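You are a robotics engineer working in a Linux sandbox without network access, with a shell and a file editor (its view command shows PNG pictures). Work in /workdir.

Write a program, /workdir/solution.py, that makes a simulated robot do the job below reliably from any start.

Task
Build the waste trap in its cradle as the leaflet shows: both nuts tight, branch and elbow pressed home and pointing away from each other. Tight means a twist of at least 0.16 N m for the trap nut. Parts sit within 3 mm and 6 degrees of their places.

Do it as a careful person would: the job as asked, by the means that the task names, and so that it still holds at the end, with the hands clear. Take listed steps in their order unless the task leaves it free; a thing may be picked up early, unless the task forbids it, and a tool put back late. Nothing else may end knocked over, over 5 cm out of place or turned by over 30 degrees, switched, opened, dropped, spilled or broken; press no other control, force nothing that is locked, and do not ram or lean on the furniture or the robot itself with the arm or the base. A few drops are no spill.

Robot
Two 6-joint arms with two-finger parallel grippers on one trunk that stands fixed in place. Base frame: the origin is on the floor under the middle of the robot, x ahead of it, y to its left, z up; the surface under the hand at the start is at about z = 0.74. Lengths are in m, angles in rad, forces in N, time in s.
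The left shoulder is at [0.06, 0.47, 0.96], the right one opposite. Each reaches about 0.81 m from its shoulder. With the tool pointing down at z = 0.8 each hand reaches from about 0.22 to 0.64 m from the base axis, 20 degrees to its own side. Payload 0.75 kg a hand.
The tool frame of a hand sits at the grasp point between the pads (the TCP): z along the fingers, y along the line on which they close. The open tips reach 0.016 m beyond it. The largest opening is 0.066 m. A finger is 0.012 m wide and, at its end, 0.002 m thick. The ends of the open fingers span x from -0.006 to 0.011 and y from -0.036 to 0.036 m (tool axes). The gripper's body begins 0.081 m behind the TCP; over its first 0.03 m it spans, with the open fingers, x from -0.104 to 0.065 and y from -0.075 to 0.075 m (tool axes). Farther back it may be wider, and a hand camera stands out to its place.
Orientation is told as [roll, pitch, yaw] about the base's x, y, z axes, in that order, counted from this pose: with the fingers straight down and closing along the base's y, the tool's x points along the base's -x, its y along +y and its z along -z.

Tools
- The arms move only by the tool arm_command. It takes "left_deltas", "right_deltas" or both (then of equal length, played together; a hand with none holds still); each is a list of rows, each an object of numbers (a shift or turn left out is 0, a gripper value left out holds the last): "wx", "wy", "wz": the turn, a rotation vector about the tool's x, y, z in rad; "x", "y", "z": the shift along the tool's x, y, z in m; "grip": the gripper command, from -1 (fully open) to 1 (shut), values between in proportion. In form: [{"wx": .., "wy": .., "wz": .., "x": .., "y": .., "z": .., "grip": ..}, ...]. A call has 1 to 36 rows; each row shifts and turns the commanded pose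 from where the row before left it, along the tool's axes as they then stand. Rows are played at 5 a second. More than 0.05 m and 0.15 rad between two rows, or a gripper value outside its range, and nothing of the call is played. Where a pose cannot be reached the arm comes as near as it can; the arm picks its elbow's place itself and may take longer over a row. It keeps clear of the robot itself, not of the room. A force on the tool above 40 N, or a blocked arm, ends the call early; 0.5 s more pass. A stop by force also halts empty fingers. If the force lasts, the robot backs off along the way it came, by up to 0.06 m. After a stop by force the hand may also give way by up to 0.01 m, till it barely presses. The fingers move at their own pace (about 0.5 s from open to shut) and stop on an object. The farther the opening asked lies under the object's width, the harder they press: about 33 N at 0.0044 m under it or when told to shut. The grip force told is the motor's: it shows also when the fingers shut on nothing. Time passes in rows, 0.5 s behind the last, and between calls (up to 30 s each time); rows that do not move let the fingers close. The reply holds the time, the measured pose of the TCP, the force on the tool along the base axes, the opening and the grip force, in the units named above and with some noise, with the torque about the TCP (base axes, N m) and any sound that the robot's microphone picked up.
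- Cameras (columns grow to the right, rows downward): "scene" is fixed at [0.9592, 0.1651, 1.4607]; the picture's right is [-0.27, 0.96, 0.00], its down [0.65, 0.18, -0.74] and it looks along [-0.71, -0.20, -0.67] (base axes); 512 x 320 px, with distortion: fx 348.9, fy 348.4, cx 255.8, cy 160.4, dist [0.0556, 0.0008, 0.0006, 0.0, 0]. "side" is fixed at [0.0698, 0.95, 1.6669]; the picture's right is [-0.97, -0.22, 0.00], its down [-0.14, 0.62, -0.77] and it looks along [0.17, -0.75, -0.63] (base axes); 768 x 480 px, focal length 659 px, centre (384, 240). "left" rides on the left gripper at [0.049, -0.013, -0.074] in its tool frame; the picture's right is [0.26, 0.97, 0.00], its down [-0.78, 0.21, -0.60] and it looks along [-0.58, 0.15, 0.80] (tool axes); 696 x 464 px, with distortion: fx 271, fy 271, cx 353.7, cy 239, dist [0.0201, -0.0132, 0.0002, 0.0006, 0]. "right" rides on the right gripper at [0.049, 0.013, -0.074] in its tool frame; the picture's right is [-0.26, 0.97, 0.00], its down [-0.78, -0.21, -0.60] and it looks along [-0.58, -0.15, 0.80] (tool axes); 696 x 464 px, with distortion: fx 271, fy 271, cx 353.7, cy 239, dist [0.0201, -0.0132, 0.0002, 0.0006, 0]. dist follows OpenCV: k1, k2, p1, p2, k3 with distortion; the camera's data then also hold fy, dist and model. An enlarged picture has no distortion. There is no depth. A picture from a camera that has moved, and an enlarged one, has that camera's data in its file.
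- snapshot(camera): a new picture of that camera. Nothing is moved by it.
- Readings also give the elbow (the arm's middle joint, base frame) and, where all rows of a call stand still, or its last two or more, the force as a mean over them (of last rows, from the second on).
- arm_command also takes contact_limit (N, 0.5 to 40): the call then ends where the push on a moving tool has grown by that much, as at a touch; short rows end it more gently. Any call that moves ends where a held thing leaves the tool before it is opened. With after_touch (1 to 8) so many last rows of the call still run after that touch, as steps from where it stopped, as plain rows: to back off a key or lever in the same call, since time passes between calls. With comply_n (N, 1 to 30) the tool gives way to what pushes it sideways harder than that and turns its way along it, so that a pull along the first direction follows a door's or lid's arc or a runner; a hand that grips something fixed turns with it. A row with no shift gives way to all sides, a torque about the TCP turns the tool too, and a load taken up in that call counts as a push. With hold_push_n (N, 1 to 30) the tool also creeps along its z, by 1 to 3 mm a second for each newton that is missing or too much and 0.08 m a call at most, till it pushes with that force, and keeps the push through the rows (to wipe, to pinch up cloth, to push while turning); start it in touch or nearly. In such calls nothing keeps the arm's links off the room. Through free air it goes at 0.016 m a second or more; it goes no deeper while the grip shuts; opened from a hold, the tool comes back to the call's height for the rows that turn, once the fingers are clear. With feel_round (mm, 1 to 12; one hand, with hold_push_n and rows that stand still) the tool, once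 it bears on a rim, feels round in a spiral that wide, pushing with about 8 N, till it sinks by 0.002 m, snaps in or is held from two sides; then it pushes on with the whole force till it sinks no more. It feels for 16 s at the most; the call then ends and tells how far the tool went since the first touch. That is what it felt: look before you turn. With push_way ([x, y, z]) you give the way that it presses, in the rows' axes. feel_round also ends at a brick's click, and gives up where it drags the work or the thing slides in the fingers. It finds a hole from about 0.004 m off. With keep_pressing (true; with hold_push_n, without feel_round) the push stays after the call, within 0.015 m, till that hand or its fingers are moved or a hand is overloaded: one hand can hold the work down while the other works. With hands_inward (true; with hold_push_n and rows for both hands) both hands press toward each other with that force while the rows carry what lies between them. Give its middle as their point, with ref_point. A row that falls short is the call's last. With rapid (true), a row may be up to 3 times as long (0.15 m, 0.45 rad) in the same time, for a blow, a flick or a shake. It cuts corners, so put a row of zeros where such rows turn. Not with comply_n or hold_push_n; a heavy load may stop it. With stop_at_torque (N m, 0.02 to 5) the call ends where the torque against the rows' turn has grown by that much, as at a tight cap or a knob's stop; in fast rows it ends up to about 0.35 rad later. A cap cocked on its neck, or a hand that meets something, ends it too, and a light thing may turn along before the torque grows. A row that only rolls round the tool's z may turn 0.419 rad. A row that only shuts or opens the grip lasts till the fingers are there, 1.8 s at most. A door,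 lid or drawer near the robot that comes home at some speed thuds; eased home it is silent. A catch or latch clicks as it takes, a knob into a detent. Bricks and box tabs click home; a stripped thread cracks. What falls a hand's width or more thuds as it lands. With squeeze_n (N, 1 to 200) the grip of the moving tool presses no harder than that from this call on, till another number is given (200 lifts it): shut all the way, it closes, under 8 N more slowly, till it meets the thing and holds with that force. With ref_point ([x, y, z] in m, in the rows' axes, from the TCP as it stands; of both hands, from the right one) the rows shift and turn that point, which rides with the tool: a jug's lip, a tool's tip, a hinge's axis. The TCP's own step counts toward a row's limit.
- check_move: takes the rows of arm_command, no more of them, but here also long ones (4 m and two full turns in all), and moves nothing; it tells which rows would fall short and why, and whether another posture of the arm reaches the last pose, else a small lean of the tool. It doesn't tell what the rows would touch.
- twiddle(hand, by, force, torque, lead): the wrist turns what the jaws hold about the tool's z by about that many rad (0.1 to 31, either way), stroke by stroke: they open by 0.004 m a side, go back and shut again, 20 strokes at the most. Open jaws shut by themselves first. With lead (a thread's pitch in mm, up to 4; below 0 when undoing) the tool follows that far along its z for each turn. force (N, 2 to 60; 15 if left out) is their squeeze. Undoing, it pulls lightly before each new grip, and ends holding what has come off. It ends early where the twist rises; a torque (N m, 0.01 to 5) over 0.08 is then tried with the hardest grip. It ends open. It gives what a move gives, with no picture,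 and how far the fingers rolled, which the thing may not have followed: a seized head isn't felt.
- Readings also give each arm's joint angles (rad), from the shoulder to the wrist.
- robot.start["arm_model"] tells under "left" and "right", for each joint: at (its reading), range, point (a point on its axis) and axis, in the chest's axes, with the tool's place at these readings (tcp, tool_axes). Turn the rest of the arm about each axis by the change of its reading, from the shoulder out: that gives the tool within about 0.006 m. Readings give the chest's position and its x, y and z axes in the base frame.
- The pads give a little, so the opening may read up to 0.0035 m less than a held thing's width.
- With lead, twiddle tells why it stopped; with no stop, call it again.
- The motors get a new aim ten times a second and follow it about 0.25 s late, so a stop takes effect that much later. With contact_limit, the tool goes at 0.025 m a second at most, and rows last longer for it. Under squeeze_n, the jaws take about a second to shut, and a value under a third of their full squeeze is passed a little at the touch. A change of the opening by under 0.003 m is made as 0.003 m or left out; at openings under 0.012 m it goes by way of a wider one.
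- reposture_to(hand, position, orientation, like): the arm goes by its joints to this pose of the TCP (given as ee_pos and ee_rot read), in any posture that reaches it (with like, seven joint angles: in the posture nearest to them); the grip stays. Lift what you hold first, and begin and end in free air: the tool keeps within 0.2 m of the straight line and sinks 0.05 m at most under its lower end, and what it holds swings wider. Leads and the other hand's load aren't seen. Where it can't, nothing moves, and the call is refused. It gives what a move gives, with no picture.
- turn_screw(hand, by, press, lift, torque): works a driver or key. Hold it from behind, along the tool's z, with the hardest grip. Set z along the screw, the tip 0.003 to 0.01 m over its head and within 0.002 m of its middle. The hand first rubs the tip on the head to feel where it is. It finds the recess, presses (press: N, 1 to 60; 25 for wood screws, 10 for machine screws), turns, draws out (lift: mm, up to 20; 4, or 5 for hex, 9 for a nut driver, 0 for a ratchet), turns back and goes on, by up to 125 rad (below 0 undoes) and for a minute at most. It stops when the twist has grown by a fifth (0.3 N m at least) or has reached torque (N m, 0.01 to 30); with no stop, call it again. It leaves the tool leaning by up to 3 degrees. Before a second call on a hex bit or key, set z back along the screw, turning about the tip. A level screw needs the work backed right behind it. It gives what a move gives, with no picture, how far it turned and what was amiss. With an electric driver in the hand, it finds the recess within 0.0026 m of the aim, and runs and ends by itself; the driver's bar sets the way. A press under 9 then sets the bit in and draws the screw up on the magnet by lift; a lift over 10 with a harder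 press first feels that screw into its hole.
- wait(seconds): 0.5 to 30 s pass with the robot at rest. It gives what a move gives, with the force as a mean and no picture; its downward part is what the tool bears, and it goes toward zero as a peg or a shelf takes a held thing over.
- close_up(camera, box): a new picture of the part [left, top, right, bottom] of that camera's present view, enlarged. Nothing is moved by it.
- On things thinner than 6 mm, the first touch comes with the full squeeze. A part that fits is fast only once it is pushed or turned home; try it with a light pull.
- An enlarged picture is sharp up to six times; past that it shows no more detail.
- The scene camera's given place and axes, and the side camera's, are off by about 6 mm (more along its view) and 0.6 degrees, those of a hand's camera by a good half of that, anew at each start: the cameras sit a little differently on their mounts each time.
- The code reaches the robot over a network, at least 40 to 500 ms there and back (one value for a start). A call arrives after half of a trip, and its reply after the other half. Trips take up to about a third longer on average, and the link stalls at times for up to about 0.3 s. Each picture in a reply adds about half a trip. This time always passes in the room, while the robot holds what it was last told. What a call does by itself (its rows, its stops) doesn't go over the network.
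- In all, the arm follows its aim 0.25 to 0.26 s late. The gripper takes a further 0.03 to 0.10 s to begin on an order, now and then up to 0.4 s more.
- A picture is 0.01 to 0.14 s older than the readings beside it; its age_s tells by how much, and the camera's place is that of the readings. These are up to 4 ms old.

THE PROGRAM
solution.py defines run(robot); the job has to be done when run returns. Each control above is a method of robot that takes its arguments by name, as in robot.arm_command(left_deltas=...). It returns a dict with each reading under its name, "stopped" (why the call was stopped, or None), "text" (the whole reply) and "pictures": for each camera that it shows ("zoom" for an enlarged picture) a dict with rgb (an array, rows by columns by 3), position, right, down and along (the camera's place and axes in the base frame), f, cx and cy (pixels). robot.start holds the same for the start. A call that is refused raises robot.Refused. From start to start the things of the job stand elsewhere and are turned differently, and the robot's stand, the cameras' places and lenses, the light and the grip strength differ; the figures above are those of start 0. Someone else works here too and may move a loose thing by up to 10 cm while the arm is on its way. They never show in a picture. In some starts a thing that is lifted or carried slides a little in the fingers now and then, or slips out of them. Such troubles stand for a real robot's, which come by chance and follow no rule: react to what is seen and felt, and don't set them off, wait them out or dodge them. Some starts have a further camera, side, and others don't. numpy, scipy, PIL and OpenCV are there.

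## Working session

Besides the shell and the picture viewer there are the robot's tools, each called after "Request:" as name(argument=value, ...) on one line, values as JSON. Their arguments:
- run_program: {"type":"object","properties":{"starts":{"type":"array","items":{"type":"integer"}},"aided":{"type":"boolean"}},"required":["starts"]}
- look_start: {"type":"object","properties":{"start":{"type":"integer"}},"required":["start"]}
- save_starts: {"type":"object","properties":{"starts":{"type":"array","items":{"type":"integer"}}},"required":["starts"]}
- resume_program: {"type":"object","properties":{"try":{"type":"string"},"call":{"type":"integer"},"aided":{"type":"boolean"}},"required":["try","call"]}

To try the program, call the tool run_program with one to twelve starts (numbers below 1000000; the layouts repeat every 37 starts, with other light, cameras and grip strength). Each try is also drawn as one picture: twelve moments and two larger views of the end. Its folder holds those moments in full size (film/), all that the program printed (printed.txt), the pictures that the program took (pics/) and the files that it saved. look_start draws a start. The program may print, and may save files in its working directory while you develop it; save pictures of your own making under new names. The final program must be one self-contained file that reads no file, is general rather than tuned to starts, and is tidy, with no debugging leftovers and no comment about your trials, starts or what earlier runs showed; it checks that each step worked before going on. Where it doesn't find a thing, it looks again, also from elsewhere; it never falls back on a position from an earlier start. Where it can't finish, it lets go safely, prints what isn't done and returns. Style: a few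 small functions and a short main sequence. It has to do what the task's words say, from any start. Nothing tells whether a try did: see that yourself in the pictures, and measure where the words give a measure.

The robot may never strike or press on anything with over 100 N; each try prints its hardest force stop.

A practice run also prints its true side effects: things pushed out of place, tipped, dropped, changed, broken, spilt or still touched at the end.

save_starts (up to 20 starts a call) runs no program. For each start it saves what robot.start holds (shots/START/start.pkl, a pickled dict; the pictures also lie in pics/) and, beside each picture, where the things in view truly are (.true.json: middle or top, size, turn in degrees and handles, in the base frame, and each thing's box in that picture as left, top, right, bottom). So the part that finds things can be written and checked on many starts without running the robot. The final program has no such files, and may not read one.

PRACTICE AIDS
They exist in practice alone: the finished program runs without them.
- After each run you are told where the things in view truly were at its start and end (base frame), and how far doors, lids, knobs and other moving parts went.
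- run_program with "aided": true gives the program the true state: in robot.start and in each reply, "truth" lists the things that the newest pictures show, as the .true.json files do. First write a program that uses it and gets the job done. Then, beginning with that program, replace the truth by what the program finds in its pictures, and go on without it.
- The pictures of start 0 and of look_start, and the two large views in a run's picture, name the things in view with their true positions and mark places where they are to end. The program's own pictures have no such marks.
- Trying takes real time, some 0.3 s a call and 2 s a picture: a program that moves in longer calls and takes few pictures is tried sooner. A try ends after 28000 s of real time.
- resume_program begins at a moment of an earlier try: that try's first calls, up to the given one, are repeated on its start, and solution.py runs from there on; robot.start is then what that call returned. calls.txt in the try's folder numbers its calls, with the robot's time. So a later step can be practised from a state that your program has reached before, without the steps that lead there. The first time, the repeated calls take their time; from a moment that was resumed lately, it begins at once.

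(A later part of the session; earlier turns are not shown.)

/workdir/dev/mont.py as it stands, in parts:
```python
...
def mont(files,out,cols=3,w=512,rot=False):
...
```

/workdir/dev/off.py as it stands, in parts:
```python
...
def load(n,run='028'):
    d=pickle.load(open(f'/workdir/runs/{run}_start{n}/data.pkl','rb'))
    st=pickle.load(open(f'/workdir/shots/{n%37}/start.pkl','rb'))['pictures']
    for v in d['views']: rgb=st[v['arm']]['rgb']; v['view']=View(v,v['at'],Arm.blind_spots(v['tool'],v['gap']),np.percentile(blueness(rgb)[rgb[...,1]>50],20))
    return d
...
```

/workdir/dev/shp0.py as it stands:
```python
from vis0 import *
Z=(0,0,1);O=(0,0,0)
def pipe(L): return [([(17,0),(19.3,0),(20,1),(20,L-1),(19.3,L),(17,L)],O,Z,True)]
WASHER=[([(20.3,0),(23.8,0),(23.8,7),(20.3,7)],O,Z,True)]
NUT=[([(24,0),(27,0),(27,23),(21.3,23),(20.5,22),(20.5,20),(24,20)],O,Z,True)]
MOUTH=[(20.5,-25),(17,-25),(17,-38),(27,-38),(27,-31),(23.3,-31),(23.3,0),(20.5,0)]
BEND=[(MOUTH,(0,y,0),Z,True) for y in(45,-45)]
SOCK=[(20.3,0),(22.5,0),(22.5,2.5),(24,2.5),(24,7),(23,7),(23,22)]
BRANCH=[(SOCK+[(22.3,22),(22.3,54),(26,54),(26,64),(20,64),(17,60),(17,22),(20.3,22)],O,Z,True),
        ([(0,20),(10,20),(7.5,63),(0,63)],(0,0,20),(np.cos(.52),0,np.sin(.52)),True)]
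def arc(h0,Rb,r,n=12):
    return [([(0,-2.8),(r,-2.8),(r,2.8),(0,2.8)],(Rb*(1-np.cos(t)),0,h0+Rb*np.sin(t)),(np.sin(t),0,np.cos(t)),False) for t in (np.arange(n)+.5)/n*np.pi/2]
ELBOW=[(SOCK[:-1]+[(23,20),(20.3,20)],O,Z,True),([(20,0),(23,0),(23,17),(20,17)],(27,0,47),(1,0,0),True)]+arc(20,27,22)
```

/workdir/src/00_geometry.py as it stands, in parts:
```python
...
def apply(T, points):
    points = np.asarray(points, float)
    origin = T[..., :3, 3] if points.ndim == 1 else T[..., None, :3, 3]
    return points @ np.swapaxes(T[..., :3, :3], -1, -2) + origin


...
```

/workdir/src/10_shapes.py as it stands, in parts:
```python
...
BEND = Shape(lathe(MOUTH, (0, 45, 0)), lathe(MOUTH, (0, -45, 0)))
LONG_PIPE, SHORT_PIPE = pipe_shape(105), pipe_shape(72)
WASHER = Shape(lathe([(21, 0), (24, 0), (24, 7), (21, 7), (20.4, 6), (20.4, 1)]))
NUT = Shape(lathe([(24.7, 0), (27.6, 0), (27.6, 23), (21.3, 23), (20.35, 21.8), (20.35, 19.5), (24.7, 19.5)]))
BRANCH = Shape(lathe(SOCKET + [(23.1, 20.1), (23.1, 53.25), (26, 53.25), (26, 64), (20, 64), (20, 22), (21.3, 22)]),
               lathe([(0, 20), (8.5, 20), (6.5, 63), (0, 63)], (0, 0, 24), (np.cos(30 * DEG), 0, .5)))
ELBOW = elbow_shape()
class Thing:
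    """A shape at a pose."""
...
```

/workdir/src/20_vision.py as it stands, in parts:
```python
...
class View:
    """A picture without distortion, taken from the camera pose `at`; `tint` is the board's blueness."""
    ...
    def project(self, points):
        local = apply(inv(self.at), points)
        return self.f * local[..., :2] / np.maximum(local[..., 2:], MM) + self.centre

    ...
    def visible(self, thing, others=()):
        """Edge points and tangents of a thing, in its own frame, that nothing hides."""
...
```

```bash
cd /workdir; cat src/80_handling.py src/90_main.py; cat dev/rec.py dev/x14.py dev/build.sh dev/lg.sh
```

```text
# ---------------------------------------------------------------- picking and placing

def approach(bench, thing, grasp):
    """Brings an open hand close to a part, in line with a grasp. Tells whether the part is still as it was."""
    planned = thing.at @ grasp.at
    grasp.arm.grip(opening(grasp.width))
    bench.travel(grasp.arm, grasp.arm.joints(planned @ BACK, grasp.wrist))
    if relook(bench, grasp.arm, thing) is False:
        raise Trouble("it is no longer where it was")
    change = inv(planned) @ thing.at @ grasp.at
    return norm(change[:3, 3]) < .012 and norm(rotvec(change)) < 9 * DEG


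def close_in(bench, thing, grasp):
    """Sets the open fingers about a part."""
    for back in (.022, .004 if grasp.width < .01 else 0):
        if not grasp.arm.glide(grasp.arm.line(thing.at @ grasp.at @ shift(-back * Z), .006)):
            raise Trouble("the hand met something")
        if back > .01 and relook(bench, grasp.arm, thing, .012) is False:
            raise Trouble("it is no longer where it was")
    align(bench, thing, grasp)


def align(bench, thing, grasp):
    """Nudges the fingers till they are seen at their place about a part."""
    arm, within = grasp.arm, np.array([2.5, 2, .7] if grasp.width < .005 else [2, 2.5, 2.5]) * MM
    for _ in range(8):
        relook(bench, arm, thing, .012)
        miss = apply(inv(arm.tool) @ thing.at @ grasp.at, TIP) - TIP
        log('  miss', miss * 1e3)
        if (np.abs(miss) < within).all():
            return
        arm.nudge(thing.at @ grasp.at, apply(arm.tool, TIP))


def clasp(grasp, squeeze=200):
    grasp.arm.grip(0, squeeze_n=squeeze); st(grasp.arm, 'shut')
    if not max(grasp.width - .009, .001) < grasp.arm.gap < grasp.width + .004:
        raise Trouble("the fingers did not close on it")


def carried(arm):
    """The load where it is now."""
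    if arm.gap < .001:
        arm.load = None
        raise Trouble("it has slipped out of the fingers")
    return Thing(arm.load.shape, arm.tool @ arm.load.at)


def sight(bench, arm, seat=None):
    """Corrects the load's pose in the hand from a picture. Tells where that shows the seat's mouth."""
    load = carried(arm)
    others, mouth = bench.around(load), apply(seat.base.at, seat.mouth) if seat else load.middle
    view = arm.look(np.vstack([load.skin, mouth + WASHER.skin - .02 * Z]), .015)
    results = [view.fit(load, others)]
    for angle in np.array([0, -12, 12, -25, 25]) * DEG if results[0][1] < .65 else ():
        pivot = arm.tool @ about(PAD, turn(Y, angle)) @ inv(arm.tool)
        results.append(view.track(Thing(load.shape, pivot @ load.at), others, .012))
    load, score = best_of(results, 1)[0]
    log('  load %.2f' % score, 'gap', arm.gap, (inv(arm.tool) @ load.at - arm.load.at)[:3, 3] * 1e3, load.at[:2, 2] / DEG)
    if score > .4:
        arm.load.at = inv(arm.tool) @ load.at
    if seat:
        others = [load, *bench.around(seat.base)]
        base, score = (view.fit(seat.base, others, freedom=(.002, .008)) if seat.base is bench.bend else
                       view.track(seat.base, others, .008))
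        log('  base %.2f' % score, (apply(base.at, seat.mouth) - mouth) * 1e3, base.at[:2, 2] / DEG)
        mouth = apply(base.at, seat.mouth) if score > .3 else mouth
    draw(view, [load] + ([base] if seat else []), 'sight', bench)
    return mouth


def pick(bench, thing, seat):
    """Lifts a loose part in a grasp that suits a seat. Returns the arm."""
    for _ in range(4):
        grasp = plan(bench, thing, seat)
        if not grasp:
            raise Trouble("no hand can take it to its seat")
        if approach(bench, thing, grasp):
            break
    arm = grasp.arm
    close_in(bench, thing, grasp)
    clasp(grasp)
    bench.loose.remove(thing)
    arm.load = Thing(thing.shape, inv(arm.tool) @ thing.at)
    arm.glide(arm.line(shift(.03 * Z) @ arm.tool))
    sight(bench, arm)
    return arm


def carry(bench, arm, seats):
    """Brings the load over the first of the seats that it can get to, and returns that seat."""
    for seat in seats:
        cost, tools, wrists = placing(bench, arm, inv(arm.load.at)[None], arm.gap, seat)
        if np.isfinite(cost[0]):
            log('carry', cost, wrists, 'lean %.0f' % (angle_between(tools[0, :3, 2], -Z) / DEG), 'yaw %.0f' % (yaw_of(tools[0] @ arm.load.at) / DEG))
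            bench.travel(arm, arm.joints(shift(.022 * Z) @ tools[0], wrists[0]))
            return seat
    raise Trouble("it can't be brought to its seat as it is held")


def lower(bench, arm, seat):
    """Guides the load onto its base by sight, and down along it."""
    pushes, soft = 0, arm.load.shape is WASHER
    for _ in range(24):
        mouth, load = sight(bench, arm, seat), carried(arm)
        lip = (load.at @ inv(seat.rest))[:3, 3]
        aside, height = norm((lip - mouth)[:2]), lip[2] - mouth[2]
        over = shift(mouth - lip) @ about(lip, swing(load.at[:3, 2], Z)) @ arm.tool
        log('lower', (lip - mouth) * 1e3, ((arm.aim - arm.q) * 1e3).round())
        if height < (-.0025 + .0006 * pushes if soft else -.003) and aside < .003:
            break
        if height > .009 or aside > .005 or pushes > 2:
            arm.glide(arm.line(shift((.005 if height > .009 else .012) * Z) @ over, .004), free=height > .002)
            pushes = 0
        elif aside > .001:
            arm.nudge(shift(.002 * Z) @ over, lip)
        else:
            arm.nudge(shift(-.004 * Z) @ over, lip)
            pushes += 1
    else:
        raise Trouble("it does not find its seat")
    if not soft:
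        arm.glide(arm.line(shift(-seat.depth * Z) @ over, .004), free=False); st(arm, 'down')


def let_go(arm):
    """Opens the fingers and draws them clear."""
    pinch, arm.load = arm.gap < .01, None
    arm.grip(arm.gap + .009 if pinch else opening(arm.gap + .002))
    arm.glide(arm.line(shift(.03 * Z) @ arm.tool if pinch else arm.tool @ BACK, .006), free=False)


def put_down(bench, arm, seats):
    """Sets the load on the board, as a loose part."""
    seat = carry(bench, arm, seats)
    sight(bench, arm)
    load = carried(arm)
    level = about(load.middle, swing(load.at[:3, :3] @ seat.rest[2, :3], Z))
    arm.glide(arm.line(shift((BOARD - apply(level, load.skin)[:, 2].min()) * Z) @ level @ arm.tool, .004), free=False)
    bench.loose.append(carried(arm))
    let_go(arm)


def free_hands(bench):
    """Leaves the hands empty and clear of the work."""
    for arm in bench.arms:
        try:
            if arm.load:
                arm.glide(arm.line(shift(.03 * Z) @ arm.tool, .006), free=False)
                put_down(bench, arm, spare_seats(bench, carried(arm)))
        except Trouble:
            pass
        if not is_parked(arm):
            let_go(arm)
            bench.steer(arm, parking(arm))


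def on_seat(bench, shape, seat, turned):
    """Looks for a part on its base. Returns it, if it is there, and how far it is short of its place."""
    mouth = apply(seat.base.at, seat.mouth)
    arm = bench.nearest_arm(mouth)
    arm.grip(OPEN)
    bench.travel(arm, bench.viewpoint(arm, mouth - .3 * seat.depth * Z, .19, 20))
    poses = [pose(turned[:3, :3], mouth - depth * Z) @ shift(seat.rest[:3, 3])
             for depth in np.arange(seat.depth + .002, -.003, -.005)]
    view, others = arm.look(apply(np.array(poses)[[0, -1]], shape.skin).reshape(-1, 3), .02), bench.around(seat.base)
    seen, score = best_of([view.fit(Thing(shape, at), [seat.base, *others], (4, 2.5, 1.6, 1, .6, .4), (.004, .3))
                           for at in poses], 1)[0]
    offset = (seen.at @ inv(seat.rest))[:3, 3] - mouth
    log('SEAT', NAMES[shape], '%.2f' % score, (offset + seat.depth * Z) * 1e3, seen.at[:2, 2] / DEG); draw(view, [seen], 'seat', bench)
    if not is_real(view, seen, score):
        return None, np.inf
    return seen, offset[2] + seat.depth if norm(offset[:2]) < .007 and offset[2] < -.002 else np.inf


def install(bench, shape, seat):
    """Finds a part and sets it on its base. Returns it, and how far it is short of its place."""
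    for _ in range(8):
        turned = None
        try:
            thing = locate(bench, shape, apply(seat.base.at, seat.mouth), lambda part: bool(plan(bench, part, seat)))
            if not plan(bench, thing, seat):
                relay(bench, thing)
                continue
            arm = pick(bench, thing, seat)
            carry(bench, arm, [seat])
            turned = carried(arm).at
            lower(bench, arm, seat)
            turned = carried(arm).at
            let_go(arm)
        except Trouble as trouble:
            log('TROUBLE', NAMES[shape], trouble); print('trouble', NAMES[shape], trouble)
            free_hands(bench)
        if turned is not None:
            thing, short = on_seat(bench, shape, seat, swing(turned[:3, 2], Z) @ turned)
            if thing and short < seat.depth:
                bench.built.append(thing)
                return thing, short
            if thing:
                bench.loose.append(thing)
    raise Trouble("it could not be set on its seat")


def relay(bench, thing):
    """Moves a part to where it is easier to take."""
    seats = spare_seats(bench, thing)
    for i, seat in enumerate(seats):
        if plan(bench, thing, seat):
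            log('RELAY', i, seat.mouth); print('relay', NAMES[thing.shape])
            return put_down(bench, pick(bench, thing, seat), seats[i:])
    raise Trouble("no hand can take it")


def shove(bench, washer, seat):
    """Pushes a washer that hangs on its pipe down, with a fingertip on either side of the pipe."""
    pipe, top = seat.base, apply(inv(seat.base.at), washer.skin)[:, 2].max()
    poses = (AROUND[:, None] @ tips_at((top + .004) * Z, np.arange(0, 46, 7.5) * DEG)).reshape(-1, 4, 4)
    tools, down = pipe.at @ poses, shift((seat.mouth[2] - seat.depth + .005 - top) * pipe.at[:3, 2])
    costs = [trouble_of(bench, arm, np.array([down @ tools, tools, tools @ BACK]), .044, washer.middle, (pipe, washer),
                        (1,))[0] + pitch(poses) - 5 * np.abs(tools[:, :3, 1] @ washer.at[:3, 2]) for arm in bench.arms]
    if not np.isfinite(costs).any():
        raise Trouble("no hand can push it down")
    side, i = np.unravel_index(np.argmin(costs), np.shape(costs))
    grasp = Grasp(bench.arms[side], poses[i], .028, 1)
    approach(bench, pipe, grasp)
    close_in(bench, pipe, grasp)
    grasp.arm.glide(grasp.arm.line(down @ grasp.arm.tool, .004), free=False); st(grasp.arm, 'shoved')
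    let_go(grasp.arm)


# ---------------------------------------------------------------- screwing and pressing

def yaw_of(T):
    return np.arctan2(T[1, 0], T[0, 0])


def arc(arm, thing, angle, drop=0):
    """Joint angles that swing the tool about a part's upright axis."""
    parts = np.linspace(0, 1, int(abs(angle) / .12) + 2)[1:]
    return arm.joints(shift(-drop * parts[:, None] * Z) @ about(thing.at[:3, 3], turn(Z, angle * parts)) @ arm.tool)


def tighten(bench, nut):
    """Screws a nut down, stroke by stroke, till two strokes in a row end at a firm twist."""
    grasp, angle = swing_plan(bench, nut, -240 * DEG)
    arm, stops = grasp.arm, 0
    approach(bench, nut, grasp)
    close_in(bench, nut, grasp)
    for _ in range(int(10 * np.pi / -angle) + 2):
        clasp(grasp, 15)
        path = np.vstack([arm.q, arc(arm, nut, angle, -.003 * angle / (2 * np.pi))])
        stops = 0 if arm.glide(path[1:], free=False, stop_at_torque=.22) else stops + 1
        done = norm(path - arm.q, axis=1).argmin()
        st(arm, 'stroke %d/%d h %.1f' % (done, len(path), (nut.at[2, 3] - RIM) * 1e3))
        arm.grip(OPEN)
        arm.glide(path[done::-1])
        align(bench, nut, grasp)
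        if stops > 1 and done < 7 and nut.at[2, 3] < RIM - .007:
            return let_go(arm)
    raise Trouble("it does not get tight")


def twist(bench, thing, yaw):
    """Turns a part on its pipe to a yaw. Ends holding it from above; returns that grasp."""
    for _ in range(6):
        grasp, angle = swing_plan(bench, thing, wrap(yaw - yaw_of(thing.at)) + 1e-6)
        approach(bench, thing, grasp)
        close_in(bench, thing, grasp)
        clasp(grasp)
        for _ in range(4):
            before = grasp.arm.tool
            grasp.arm.glide(arc(grasp.arm, thing, angle), free=False)
            thing.at = grasp.arm.tool @ inv(before) @ thing.at
            relook(bench, grasp.arm, thing, .012)
            angle = wrap(yaw - yaw_of(thing.at)); st(grasp.arm, 'twisted %.1f' % (angle / DEG))
            if abs(angle) < 1.5 * DEG:
                return grasp
            if abs(angle) > 12 * DEG:
                break
        let_go(grasp.arm)
    raise Trouble("it can't be turned to its place")

# ---------------------------------------------------------------- the job

def fit_washer(bench, seat):
    washer, short = install(bench, WASHER, seat)
    for _ in range(3):
        if short < .007:
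            return
        print('shove'); shove(bench, washer, seat)
        bench.built.remove(washer)
        washer, short = on_seat(bench, WASHER, seat, np.eye(4))
        if not np.isfinite(short):
            break
        bench.built.append(washer)
    raise Trouble("it does not go down")


def build(bench):
    find_bend(bench)
    side = calibrate(bench); save_state(bench, 'calibrated')
    pipes = [install(bench, shape, Seat(bench.bend, np.array([0, .045 * way, 0]), .03))[0]
             for shape, way in ((LONG_PIPE, side), (SHORT_PIPE, -side))]; save_state(bench, 'pipes')
    tops = list(zip(pipes, (.105, .072)))
    for pipe, length in tops:
        fit_washer(bench, Seat(pipe, length * Z, length - .03)); save_state(bench, 'washer')
    for pipe, length in tops:
        nut, _ = install(bench, NUT, Seat(pipe, length * Z, length - .0475, shift(-.0195 * Z))); save_state(bench, 'nut')
        tighten(bench, nut); save_state(bench, 'tight')


def run(robot):
    bench = Bench(robot)
    build(bench)
    free_hands(bench)

import pickle, time
np.set_printoptions(precision=2,suppress=True,linewidth=200)
LOG=open('log.txt','w')
def log(*a): print(*a,file=LOG,flush=True)
NP=[0]
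ROBOT=[None]; VIEWS=open('views.pkl','wb')
def draw(view,things,tag='',bench=None):
    im=view.rgb[...,::-1].copy(); n=ROBOT[0]._n-1
    for th in things:
        P,_=view.visible(th,[o for o in things if o is not th]+([o for o in bench.around(th) if norm(o.middle-th.middle)>.015 or o.shape is not th.shape] if bench else []))
        for u in view.project(apply(th.at,P)): cv2.circle(im,tuple(np.rint(u*16).astype(int)),10,(0,255,0),-1,cv2.LINE_AA,4)
    cv2.imwrite(f'v{n:03d}_{tag}.jpg',im); log('   #',n,tag)
    pickle.dump(dict(n=n,tag=tag,at=view.at,f=view.f,centre=view.centre,tint=view.tint,free=np.packbits(view.free),things=[(NAMES[t.shape],t.at) for t in things],known=[(NAMES[t.shape],t.at) for t in bench.things()] if bench else []),VIEWS); VIEWS.flush()
def save_state(b,tag=''):
    n=b.arms[0].robot._n-1; log('== state',n,tag)
    pickle.dump(dict(arms=[{k:(v.__dict__ if k=='kin' else v) for k,v in a.__dict__.items() if k not in('robot','load')} for a in b.arms],bend=b.bend.at,loose=[(NAMES[t.shape],t.at) for t in b.loose],built=[(NAMES[t.shape],t.at) for t in b.built]),open('state%d.pkl'%n,'wb'))
def load_state(robot,path):
    d=pickle.load(open(path,'rb')); b=Bench.__new__(Bench); b.arms=[]; S={v:k for k,v in NAMES.items()}
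    for x in d['arms']:
        a=Arm.__new__(Arm); a.__dict__.update(x); a.kin=Kinematics.__new__(Kinematics); a.kin.__dict__.update(x['kin']); a.robot=robot; a.load=a.nudged=None; b.arms.append(a)
    b.bend=Thing(BEND,d['bend']); b.loose=[Thing(S[n],T) for n,T in d['loose']]; b.built=[Thing(S[n],T) for n,T in d['built']]; return b
NAMES={LONG_PIPE:'long',SHORT_PIPE:'short',WASHER:'washer',NUT:'nut',BRANCH:'branch',ELBOW:'elbow',BEND:'bend'}
def st(arm,tag=''):
    r=arm.reply; n=arm.name
    log(tag,'t',r['t'],'tcp',arm.tool[:3,3]*1e3,'lead',((arm.aim-arm.q)*1e3).round(),'F',r[n+'_contact_force'],'M',r[n+'_moment'],'gap',r[n+'_finger_gap'],r[n+'_finger_force'],r['stopped'] or '',*[l for l in r['text'].split('\n') if 'sound' in l or 'heard' in l])
def guard(f):
    def run(robot):
        ROBOT[0]=robot
        try: f(robot)
        except Exception: import traceback; log(traceback.format_exc())
    return run
def say(r): log('   >>',[l for l in r['text'].split('\n') if not l.startswith(('left_', 'right_', 'chest', 't:'))])
def press_test(bench,thing,pipe,L,grasp):
    arm=grasp.arm
    for F in (5,10,15,20,25,30):
        way=(arm.tool[:3,:3].T@-Z).tolist()
        r=arm.robot.arm_command(**{arm.name+'_deltas':[{}]*15},hold_push_n=F,push_way=way); arm.note(r); st(arm,'F%d'%F); say(r)
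        relook(bench,arm,thing,.012); log('   PRESS',F,(thing.at[:3,3]-apply(pipe.at,L*Z))*1e3,thing.at[:2,2]/DEG,yaw_of(thing.at)/DEG)
    arm.jump(arm.q,0); let_go(arm); relook(bench,arm,thing,.012); log('   FREE',(thing.at[:3,3]-apply(pipe.at,L*Z))*1e3,thing.at[:2,2]/DEG,yaw_of(thing.at)/DEG)
def tops(bench):
    for pipe,L,sh,y in zip(bench.built[:2],(.105,.072),(BRANCH,ELBOW),(90*DEG,-90*DEG)):
        y+=yaw_of(bench.bend.at)
        th,short=install(bench,sh,Seat(pipe,L*Z,.02,turn(Z,y))); save_state(bench,'placed')
        g=twist(bench,th,y); save_state(bench,'twisted')
        press_test(bench,th,pipe,L,g); save_state(bench,'pressed')
@guard
def run(robot):
    if robot.start['t']>1:
        bench=load_state(robot,'/workdir/runs/030_start0/state622.pkl'); bench.bend.at=pickle.load(open('/workdir/runs/030_start0/state33.pkl','rb'))['bend']
    else:
        bench=Bench(robot); build(bench)
    tops(bench); free_hands(bench)
#!/bin/bash
cd /workdir; cat src/*.py "$@" > solution.py
#!/bin/bash
# lg.sh RUN FROM TO : compact log between picture call numbers
awk -v a=$2 -v b=$3 '/^   # /{n=$2; if(n>=a&&n<=b) printf " #%s\n", n; next} n>=a-1 && n<b {printf "%s | ", $0}' runs/$1/log.txt | sed 's/lead \[[^]]*\]//g; s/np.float64//g' | tr -s ' ' | cut -c1-${4:-260}
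```

View /workdir/start0/pics/000_side.png

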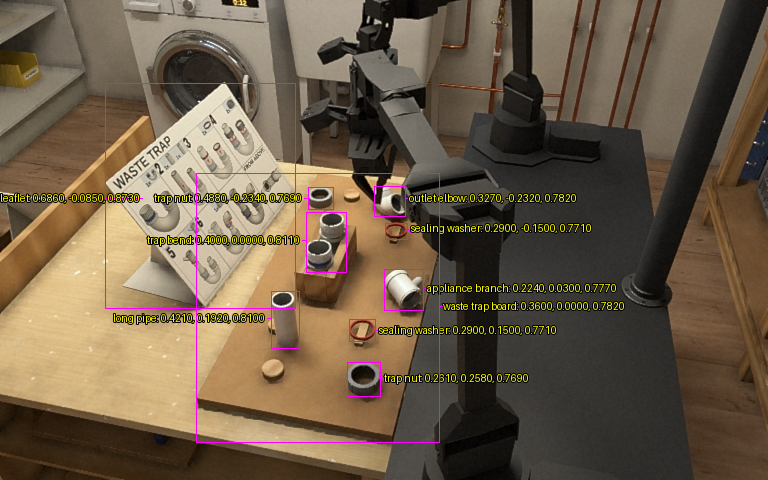

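```bash
cd /workdir; ls runs/031_start10 | head -30; ls runs/031_start10 | tail -60 | tr '\n' ' '; cat dev/mont.py dev/spig.py; ls runs/031_start10/film
```

```text
calls.txt
film
film.png
log.txt
pics
printed.txt
solution.py
state292.pkl
state336.pkl
state34.pkl
state387.pkl
state537.pkl
state617.pkl
state696.pkl
state830.pkl
state870.pkl
state909.pkl
state925.pkl
v004_bend.jpg
v038_wide.jpg
v039_ident.jpg
v042_relook.jpg
v043_wide.jpg
v044_ident.jpg
v045_ident.jpg
v046_ident.jpg
v049_wide.jpg
v050_ident.jpg
v054_wide.jpg
v057_wide.jpg
v803_relook.jpg v808_relook.jpg v810_relook.jpg v816_relook.jpg v818_relook.jpg v824_relook.jpg v826_relook.jpg v828_relook.jpg v834_relook.jpg v837_relook.jpg v842_relook.jpg v845_relook.jpg v847_relook.jpg v849_relook.jpg v852_sight.jpg v856_sight.jpg v858_sight.jpg v860_sight.jpg v862_sight.jpg v864_sight.jpg v870_seat.jpg v873_relook.jpg v876_relook.jpg v878_relook.jpg v880_relook.jpg v882_relook.jpg v884_relook.jpg v886_relook.jpg v888_relook.jpg v891_relook.jpg v898_relook.jpg v900_relook.jpg v902_relook.jpg v904_relook.jpg v906_relook.jpg v909_relook.jpg v911_relook.jpg v913_relook.jpg v915_relook.jpg v917_relook.jpg v919_relook.jpg v925_relook.jpg v929_relook.jpg v930_wide.jpg v931_ident.jpg v934_relook.jpg v937_relook.jpg v943_relook.jpg v946_relook.jpg v952_relook.jpg v957_relook.jpg v963_relook.jpg v967_relook.jpg v973_relook.jpg v977_relook.jpg v983_relook.jpg v987_relook.jpg v993_relook.jpg v997_relook.jpg views.pkl import sys,cv2,numpy as np
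def mont(files,out,cols=3,w=512,rot=False):
    ims=[]
    for f in files:
        im=cv2.imread(f) if isinstance(f,str) else f
        if rot: im=im[::-1,::-1].copy()
        h=int(w*2/3); s=min(w/im.shape[1],h/im.shape[0]); im=cv2.resize(im,None,fx=s,fy=s,interpolation=cv2.INTER_AREA)
        c=np.zeros((h,w,3),np.uint8); c[:im.shape[0],:im.shape[1]]=im[:h,:w]
        if isinstance(f,str): cv2.putText(c,f.split('/')[-1][:-4],(3,12),0,0.45,(0,255,255),1)
        ims.append(c)
    while len(ims)%cols: ims.append(np.zeros_like(ims[0]))
    cv2.imwrite(out,np.vstack([np.hstack(ims[i:i+cols]) for i in range(0,len(ims),cols)]))
if __name__=='__main__':
    mont(sys.argv[4:],sys.argv[1],int(sys.argv[2]),int(sys.argv[3]))
import sys,pickle; sys.path.insert(0,'dev')
from shp0 import *; from glob0 import *; from mont import mont
from scipy.optimize import minimize
f=lambda r,*n:[f'runs/{r:03d}_start0/pics/{i:03d}_zoom.png' for i in n]
files=f(10,25,29,32,35)+f(6,8,10,50); V=[View(load(x)) for x in files]; Ts=pickle.load(open('dev/pose_branch.pkl','rb'))
def setroll(T,roll):
    z=T[:3,2]; x=unit(np.cross(z,[0,0,1.])); x=x*np.sign(-x[0]); up=np.cross(z,x); up*=np.sign(up[2])
    x=np.cos(roll)*x+np.sin(roll)*up; return frame(np.c_[x,np.cross(z,x),z],T[:3,3])
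Ts=[setroll(T,-0.38) for T in Ts]
masks=[]
for v in V:
    L=np.log(cv2.GaussianBlur(v.rgb.astype(np.float32),(0,0),1)+5); s=L[...,2]-L[...,0]; b=np.median(s)
    masks.append(np.clip((s-b-0.2)/0.15,-1,1)*(v.rgb.mean(2)>70)-(v.rgb.mean(2)<=70)*1.)
def sil(v,T,o,a,r0,r1,L0,L1):
    B=basis(a); t=np.linspace(0,6.28,40); e=np.c_[np.cos(t),np.sin(t),0*t]@B.T
    P=np.vstack([o+B[:,2]*L0+r0*e,o+B[:,2]*L1+r1*e])*MM
    m=np.zeros(v.rgb.shape[:2],np.uint8); cv2.fillConvexPoly(m,cv2.convexHull(np.rint(v.project(apply(T,P))*16).astype(np.int32)),255,cv2.LINE_AA,4); return m/255.
body=[np.maximum(sil(v,T,np.zeros(3),(0,0,1),24,23,0,64),sil(v,T,np.zeros(3),(0,0,1),26.5,26.5,53,64)) for v,T in zip(V,Ts)]
def cost(x):
    h,ang,L,r0,r1=x[:5]; c=0
    for v,T,m,b,ro in zip(V,Ts,masks,body,x[5:]):
        c-=(sil(v,T@frame(rot([0,0,np.radians(ro)])),np.array([0,0,h]),(np.cos(np.radians(ang)),0,np.sin(np.radians(ang))),r0,r1,20,L)*(1-b)*m).sum()-3*ro*ro
    return c
x=np.r_[20,33,63,10,7.5,np.zeros(7)]; best=cost(x)
for step in (2,1,.5,.25):
    for it in range(6):
        for d in list(np.eye(12))+[np.r_[1,-1,0.,np.zeros(9)],np.r_[1,-1,-.5,np.zeros(9)]]:
            for s in(step,-step):
                c=cost(x+s*d)
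                if c<best: best=c;x=x+s*d
print(x.round(2))
pickle.dump([T@frame(rot([0,0,np.radians(ro)])) for T,ro in zip(Ts,x[5:])],open('dev/pose_branch.pkl','wb'))
00_0s.png
01_37s.png
02_95s.png
03_148s.png
04_235s.png
05_325s.png
06_496s.png
07_685s.png
08_848s.png
09_994s.png
10_1227s.png
11_1394s.png
```

```bash
cd /workdir/runs/031_start10; ls pics | tail -40 | tr '\n' ' '; python3 ../../dev/mont.py /tmp/m.png 3 600 pics/870_zoom.png pics/878_zoom.png pics/882_zoom.png pics/898_zoom.png pics/906_zoom.png pics/925_zoom.png; cd /workdir; dev/lg.sh 031_start10 830 1000 230
```

```text
946_zoom.json 946_zoom.png 949_zoom.json 949_zoom.png 956_zoom.json 956_zoom.png 958_zoom.json 958_zoom.png 960_zoom.json 960_zoom.png 962_zoom.json 962_zoom.png 964_zoom.json 964_zoom.png 967_zoom.json 967_zoom.png 969_zoom.json 969_zoom.png 971_zoom.json 971_zoom.png 973_zoom.json 973_zoom.png 975_zoom.json 975_zoom.png 977_zoom.json 977_zoom.png 980_zoom.json 980_zoom.png 984_zoom.json 984_zoom.png 988_zoom.json 988_zoom.png 989_zoom.json 989_zoom.png 990_zoom.json 990_zoom.png 993_zoom.json 993_zoom.png 996_zoom.json 996_zoom.png  #834
plan branch left cost 1.0 pitch 30 lean 37 [ 0. 0. 57.] 1 | plan branch left cost 1.0 pitch 30 lean 37 [ 0. 0. 57.] 1 | relook branch True 0.65 [ -1.32 -6.78 -14.18] [371.73 414.17 771.55] | #837
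plan branch left cost 1.1 pitch 37 lean 30 [ 0. 0. 12.] 1 | relook branch True 0.64 [11.9 8.53 20.85] [383.62 422.7 792.4 ] | #842
plan branch left cost 0.8 pitch 37 lean 30 [ 0. 0. 12.] 1 | relook branch True 0.62 [ 1.49 0.36 -1.2 ] [385.11 423.06 791.2 ] | #845
relook branch True 0.66 [-0.5 -0.17 -0.14] [384.62 422.89 791.07] | #847
relook branch True 0.65 [-0.71 0.26 -0.85] [383.91 423.15 790.21] | #849
 miss [-0.53 0.63 0.4 ] | shut t 1099.4 tcp [385.39 431.12 771.64] F [0.9, -2.6, 7.1] M [0.04, 0.1, 0.16] gap 0.0468 33.1 | load 0.62 gap 0.0468 [-0.28 -0.13 -0.66] [ 6.21 -52.86] | #852
carry [0.05] [1] lean 39 yaw 90 | load 0.58 gap 0.0468 [-0.37 0.03 0.64] [-0.08 -0.69] | base 0.68 [ 0.71 -0.28 0.12] [-0.52 -0.29] | #856
lower [-0.35 2.26 16.2 ] [ -2. -10. 5. -10. -8. 6.] | load 0.58 gap 0.0468 [-0.09 -0.02 -0.64] [1.08 0.22] | base 0.78 [ 0.7 -0.2 0. ] [-0.34 -0.68] | #858
lower [-1.19 1.27 -1.99] [-2. -7. -6. -8. -1. 3.] | load 0.53 gap 0.0468 [ 0.07 -0.06 -0.07] [ 0.54 -0.15] | base 0.80 [ 1.01 -0.19 0.01] [-0.36 -0.79] | #860
lower [-0.62 0.67 -1.32] [ -3. -25. -14. -4. 3. -4.] | load 0.53 gap 0.0468 [ 0.16 -0.12 -0.02] [ 0.67 -0.53] | base 0.81 [ 0.75 -0.17 0.01] [-0.43 -0.96] | #862
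lower [-0.83 0.16 -0.51] [ -3. -23. -5. -6. -9. 7.] | load 0.58 gap 0.0468 [-0.32 0.35 0.1 ] [-0.78 -0.2 ] | base 0.79 [ 0.98 -1.56 -0.02] [-0.39 -0.97] | #864
lower [ 0.39 -0.53 -3.55] [ -1. -23. -5. -4. -3. 3.] | down t 1124.4 tcp [499.96 93.97 937.55] F [-0.6, -1.0, 5.7] M [0.21, 0.04, -0.01] gap 0.0468 33.7 | SEAT branch 0.53 [ 3.97 -2.29 -0.99] [-1.77 -0.38] | #870
== state 870 placed | swing branch left -8 of -8 pitch 15 3.7 [ 0. 0. 57.] | relook branch True 0.61 [-14.59 -17.69 1. ] [484.96 89.21 952.1 ] | #873
relook branch True 0.62 [-10.15 9.5 1.38] [474.81 98.72 953.48] | #876
relook branch True 0.58 [ 2.94 -8.14 -0.43] [477.75 90.57 953.05] | #878
 miss [ 2.47 -6.84 -4.29] | relook branch True 0.61 [ 3.6 -3.45 -0.1 ] [481.34 87.12 952.94] | #880
 miss [ 2.78 -4.56 -0.17] | relook branch True 0.61 [ 0.89 -0.21 -0.28] [482.24 86.91 952.66] | #882
 miss [-0.45 -4.23 0.08] | relook branch True 0.60 [ 0.06 -0.42 -0.15] [482.3 86.5 952.51] | #884
 miss [-0.68 -2.59 -1.65] | relook branch True 0.60 [-0.32 0.15 0.14] [481.97 86.64 952.65] | #886
 miss [ 1.17 -1.2 3.13] | relook branch True 0.60 [0.48 0.03 0.48] [482.45 86.67 953.14] | #888
 miss [ 0.91 -0.43 2.21] | shut t 1166.6 tcp [495.9 98.13 983.15] F [-4.7, 5.9, 0.0] M [-0.25, -0.21, -0.1] gap 0.049 32.8 | relook branch True 0.57 [ 0.03 1.99 -1.55] [481.93 91.39 951.3 ] | #891
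twisted -102.1 t 1167.9 tcp [497.01 98.87 982.76] F [21.2, -22.5, 5.6] M [0.21, 0.22, 0.11] gap 0.049 33.4 | swing branch left -102 of -102 pitch 15 3.7 [ 0. 0. 12.] | relook branch True 0.57 [ 1.48 -0.27 1.1 ] [483.41 91.13 952.3
relook branch True 0.60 [-1.11 -0.03 1.4 ] [482.3 91.1 953.79] | #900
relook branch True 0.67 [-0.01 -1.35 -0.18] [482.29 89.75 953.61] | #902
 miss [-2.7 -0.77 -3.77] | relook branch True 0.68 [-0.14 -0.08 -0.87] [482.15 89.66 952.74] | #904
 miss [-0.34 -1.86 -5.26] | relook branch True 0.63 [ 0.95 0.28 -0.36] [483.1 89.95 952.38] | #906
 miss [-0.41 -1.64 0.54] | shut t 1193.4 tcp [498.18 93.44 940.62] F [1.6, -0.3, 1.1] M [-0.11, 0.02, -0.01] gap 0.0468 33.1 | relook branch True 0.65 [-0.02 2.31 2.96] [498.36 110.45 953.56] | #909
twisted -1.4 t 1197.5 tcp [498.65 92.73 938.75] F [-20.1, 14.8, -0.6] M [-0.18, -0.38, 0.09] gap 0.0468 32.7 | == state 909 twisted | F5 t 1202.7 tcp [500.09 91.57 938.43] F [-5.5, 2.9, 7.2] M [-0.13, -0.21, 0.08] gap 0.0468 33.2 
 PRESS 5 [ 0.32 -2. -19.39] [ 0. -0.] 100.42875894972583 | F10 t 1207.6 tcp [501.04 91.96 938.77] F [3.7, -4.2, 14.9] M [0.08, 0.12, 0.08] gap 0.0468 33.6 | >> ["left joints allow a turn about the tool's z of: [1.92, -4.014]"] | r
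 PRESS 10 [ 2.95 -3.19 -19.58] [-0. -0.] 94.82054203201453 | F15 t 1212.4 tcp [501.37 91.39 938.57] F [7.0, -6.3, 20.7] M [0.33, 0.48, -0.03] gap 0.0468 32.9 | >> ["left joints allow a turn about the tool's z of: [1.92, -4.014]"] 
 PRESS 15 [ 1.8 -4.95 -20.84] [-0. 0.] 91.23825361197065 | F20 t 1217.3 tcp [501.66 91.75 936.5 ] F [5.5, -4.9, 25.6] M [0.28, 0.54, 0.01] gap 0.0468 33.4 heard: snap | >> ["left joints allow a turn about the tool's z of: [1.92, -
 PRESS 20 [ 2.19 -3.11 -21.18] [ 0. -0.] 96.51013181284199 | F25 t 1222.2 tcp [503.34 89.39 913.69] F [9.6, -9.1, 29.4] M [0.2, 0.44, -0.06] gap 0.042 28.6 | >> ["left joints allow a turn about the tool's z of: [1.92, -4.014]"] | 
 PRESS 25 [ -3.73 -5.12 -21.04] [ 6.16 -0.06] 101.63224171802999 | F30 t 1227.0 tcp [503.79 88.81 911.71] F [2.2, -2.3, 35.9] M [0.25, 0.76, -0.1] gap 0.0418 28.2 | >> ["left joints allow a turn about the tool's z of: [1.92, -4.01
 FREE [ 0.57 -0.86 -20.42] [-0. 0.] 89.75354869007414 | == state 925 pressed | plan elbow right cost 0.5 pitch 15 lean 39 [35. 0. 46.] 1 | relook elbow False 0.30 [-33.98 3.03 -14.6 ] [210.08 -58.52 787.35] | #929
 #930
identify False [ 0.2 -0.09 0.78] [('elbow', (0.24)), ('elbow', (0.24))] | identify True [ 0.2 -0.09 0.78] [('elbow', (0.57)), ('elbow', (0.48)), ('elbow', (0.39)), ('elbow', (0.36))] | #931
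plan elbow right cost 1.3 pitch 30 lean 37 [ 0. 0. 12.] -1 | relook elbow True 0.63 [ 13.87 -31.21 15.81] [ 217.32 -118.59 807.46] | #934
plan elbow right cost 0.8 pitch 15 lean 6 [35. 0. 46.] 1 | plan elbow right cost 0.8 pitch 15 lean 6 [35. 0. 46.] 1 | relook elbow False 0.27 [-22.33 -15.2 0.42] [ 194.99 -133.78 807.88] | #937
TROUBLE elbow it is no longer where it was | plan elbow right cost 0.8 pitch 15 lean 6 [35. 0. 46.] 1 | relook elbow True 0.52 [-1.71 -1.57 -0.55] [ 215.6 -120.16 806.91] | #943
plan elbow right cost 1.0 pitch 15 lean 7 [35. 0. 46.] 1 | plan elbow right cost 1.0 pitch 15 lean 7 [35. 0. 46.] 1 | relook elbow False 0.29 [ 11.2 23.86 -13.85] [226.8 -96.3 793.06] | #946
TROUBLE elbow it is no longer where it was | plan elbow right cost 1.0 pitch 15 lean 7 [35. 0. 46.] 1 | relook elbow True 0.51 [-0.15 -0.01 4.24] [ 215.45 -120.17 811.14] | #952
plan elbow right cost 1.0 pitch 30 lean 34 [ 0. 0. 12.] -1 | plan elbow right cost 1.0 pitch 30 lean 34 [ 0. 0. 12.] -1 | relook elbow False 0.27 [-8.69 6.32 15.35] [ 206.76 -113.85 826.49] | #957
TROUBLE elbow it is no longer where it was | plan elbow right cost 1.0 pitch 30 lean 34 [ 0. 0. 12.] -1 | relook elbow True 0.54 [ -9.07 -11.63 1.18] [ 206.38 -131.8 812.33] | #963
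plan elbow right cost 1.1 pitch 30 lean 40 [ 0. 0. 12.] 1 | plan elbow right cost 1.1 pitch 30 lean 40 [ 0. 0. 12.] 1 | relook elbow False 0.32 [-12.15 -19.3 2.8 ] [ 194.22 -151.1 815.13] | #967
TROUBLE elbow it is no longer where it was | plan elbow right cost 1.1 pitch 30 lean 40 [ 0. 0. 12.] 1 | relook elbow True 0.72 [ 1.02 -28.71 0.35] [ 207.4 -160.51 812.68] | #973
plan elbow right cost 1.1 pitch 30 lean 42 [ 0. 0. 12.] 1 | plan elbow right cost 1.1 pitch 30 lean 42 [ 0. 0. 12.] 1 | relook elbow False 0.29 [1.95 1.05 0.38] [ 209.35 -159.45 813.06] | #977
TROUBLE elbow it is no longer where it was | plan elbow right cost 1.1 pitch 30 lean 42 [ 0. 0. 12.] 1 | relook elbow True 0.54 [ 0.12 -0.36 1.05] [ 207.51 -160.87 813.73] | #983
plan elbow right cost 1.1 pitch 30 lean 40 [ 0. 0. 12.] -1 | plan elbow right cost 1.1 pitch 30 lean 40 [ 0. 0. 12.] -1 | relook elbow False 0.28 [-0.92 -4.59 3.46] [ 206.6 -165.46 817.2 ] | #987
TROUBLE elbow it is no longer where it was | plan elbow right cost 1.1 pitch 30 lean 40 [ 0. 0. 12.] -1 | relook elbow True 0.53 [-0.11 0.7 -2.63] [ 207.4 -160.17 811.11] | #993
plan elbow right cost 1.1 pitch 30 lean 40 [ 0. 0. 12.] -1 | plan elbow right cost 1.1 pitch 30 lean 40 [ 0. 0. 12.] -1 | relook elbow False 0.25 [3.57 0.76 2.3 ] [ 210.97 -159.41 813.41] | #997
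TROUBLE elbow it is no longer where it was | plan elbow right cost 1.1 pitch 30 lean 40 [ 0. 0. 12.] -1 | relook elbow True 0.53 [ 0.85 -0.03 1.15] [ 208.25 -160.2 812.26] | [ WARN:0@0.013] global loadsave.cpp:275 findDecoder imread_('pics/870_zoom.png'): can't open/read file: check file path/integrity
Traceback (most recent call last):
  File "/workdir/runs/031_start10/../../dev/mont.py", line 14, in <module>
    mont(sys.argv[4:],sys.argv[1],int(sys.argv[2]),int(sys.argv[3]))
    ~~~~^^^^^^^^^^^^^^^^^^^^^^^^^^^^^^^^^^^^^^^^^^^^^^^^^^^^^^^^^^^^
  File "/workdir/runs/031_start10/../../dev/mont.py", line 7, in mont
    h=int(w*2/3); s=min(w/im.shape[1],h/im.shape[0]); im=cv2.resize(im,None,fx=s,fy=s,interpolation=cv2.INTER_AREA)
                          ^^^^^^^^
AttributeError: 'NoneType' object has no attribute 'shape'
```

```bash
cd /workdir/runs/031_start10; ls pics/*.png | sed 's/pics.//; s/.png//' | sort -n | tail -70 | tr '\n' ' '; echo; grep -n "close_up" calls.txt | tail -70 | awk '{print $1,$2}' | tr '\n' ' ' | cut -c1-1500; echo; sed -n '868,873p' calls.txt | cut -c1-200; grep -c . calls.txt; grep REFUSED log.txt | head
```

```text
836_zoom 838_zoom 840_zoom 845_zoom 847_zoom 849_zoom 854_zoom 856_zoom 858_zoom 863_zoom 866_zoom 872_zoom 874_zoom 880_zoom 882_zoom 884_zoom 890_zoom 893_zoom 898_zoom 901_zoom 903_zoom 905_zoom 908_zoom 913_zoom 915_zoom 917_zoom 919_zoom 921_zoom 927_zoom 930_zoom 933_zoom 935_zoom 937_zoom 939_zoom 941_zoom 943_zoom 946_zoom 949_zoom 956_zoom 958_zoom 960_zoom 962_zoom 964_zoom 967_zoom 969_zoom 971_zoom 973_zoom 975_zoom 977_zoom 980_zoom 984_zoom 988_zoom 989_zoom 990_zoom 993_zoom 996_zoom 1002_zoom 1005_zoom 1011_zoom 1016_zoom 1023_zoom 1027_zoom 1033_zoom 1037_zoom 1043_zoom 1047_zoom 1053_zoom 1058_zoom 1064_zoom 1068_zoom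 
781:781 1002.4 783:783 1003.7 785:785 1005.1 790:790 1017.8 792:792 1019.2 794:794 1020.6 799:799 1032.3 801:801 1033.7 803:803 1035.1 808:808 1046.3 810:810 1048.1 816:816 1055.0 818:818 1056.6 824:824 1063.3 826:826 1065.0 828:828 1066.7 834:834 1077.1 837:837 1082.0 842:842 1088.0 845:845 1091.6 847:847 1094.1 849:849 1097.1 852:852 1101.0 856:856 1107.2 858:858 1111.2 860:860 1114.6 862:862 1117.5 864:864 1120.6 870:870 1131.5 873:873 1134.5 876:876 1146.0 878:878 1149.4 880:880 1152.2 882:882 1154.9 884:884 1157.6 886:886 1160.5 888:888 1163.2 891:891 1168.1 898:898 1178.6 900:900 1182.1 902:902 1185.0 904:904 1187.7 906:906 1190.3 909:909 1197.7 911:911 1202.9 913:913 1207.7 915:915 1212.6 917:917 1217.4 919:919 1222.4 921:921 1227.1 925:925 1231.9 929:929 1240.0 930:930 1240.5 931:931 1240.8 934:934 1246.2 937:937 1251.2 943:943 1261.3 946:946 1265.8 952:952 1275.8 957:957 1285.8 963:963 1298.2 967:967 1305.2 973:973 1316.3 977:977 1323.0 983:983 1333.9 987:987 1342.2 993:993 1355.3 997:997 1363.9 1003:1003 1376.8 1007:1007 1385.5 

868 1129.3 s arm_command
869 1131.4 s reposture_to
870 1131.5 s close_up
871 1133.2 s arm_command
872 1134.3 s reposture_to
873 1134.5 s close_up
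1010
```

```bash
cd /workdir; cat > dev/vw.py <<'EOF'
# offline access to the views of a run: V=views('031_start10'); v,things,known=V(870)
import sys,glob,os,pickle,json,re
sys.path.insert(0,'/workdir/dev')
exec(''.join(open(f).read() for f in sorted(glob.glob('/workdir/src/*.py'))))
np.set_printoptions(precision=2,suppress=True,linewidth=200)
NAMES={LONG_PIPE:'long',SHORT_PIPE:'short',WASHER:'washer',NUT:'nut',BRANCH:'branch',ELBOW:'elbow',BEND:'bend'}
SH={v:k for k,v in NAMES.items()}
def log(*a): print(*a)
def draw(*a,**k): pass
def views(run):
    d='/workdir/runs/'+run
    calls=[int(l.split()[0]) for l in open(d+'/calls.txt') if 'close_up' in l]
    pics=sorted(glob.glob(d+'/pics/*_zoom.png'),key=lambda f:int(os.path.basename(f).split('_')[0]))
    pic=dict(zip(calls[len(calls)-len(pics):],pics)); recs={}
    f=open(d+'/views.pkl','rb')
    while True:
        try: r=pickle.load(f)
        except EOFError: break
        recs[r['n']]=r
    def get(n):
        r=recs[n]; rgb=cv2.imread(pic[n])[...,::-1].copy()
        v=View(dict(rgb=rgb,f=r['f'],cx=r['centre'][0]+.5,cy=r['centre'][1]+.5),r['at'],(),r['tint'])
        v.free=np.unpackbits(r['free'])[:v.free.size].reshape(v.free.shape)
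        return v,[Thing(SH[a],T) for a,T in r['things']],[Thing(SH[a],T) for a,T in r['known']]
    get.pic=pic; get.recs=recs
    return get
def paint(view,things,others=(),col=(0,255,0)):
    im=view.rgb[...,::-1].copy()
    for th in things:
        P,_=view.visible(th,[o for o in [*things,*others] if o is not th])
        for u in view.project(apply(th.at,P)): cv2.circle(im,tuple(np.rint(u*16).astype(int)),12,col,-1,cv2.LINE_AA,4)
    return im
from mont import mont
if __name__=='__main__':   # vw.py RUN cols width n... : montage of raw pictures
    V=views(sys.argv[1]); mont([V.pic[int(n)] for n in sys.argv[4:]],'/tmp/m.png',int(sys.argv[2]),int(sys.argv[3]))
EOF
python3 dev/vw.py 031_start10 3 600 870 878 882 898 906 925
```

```text
(no output)
```

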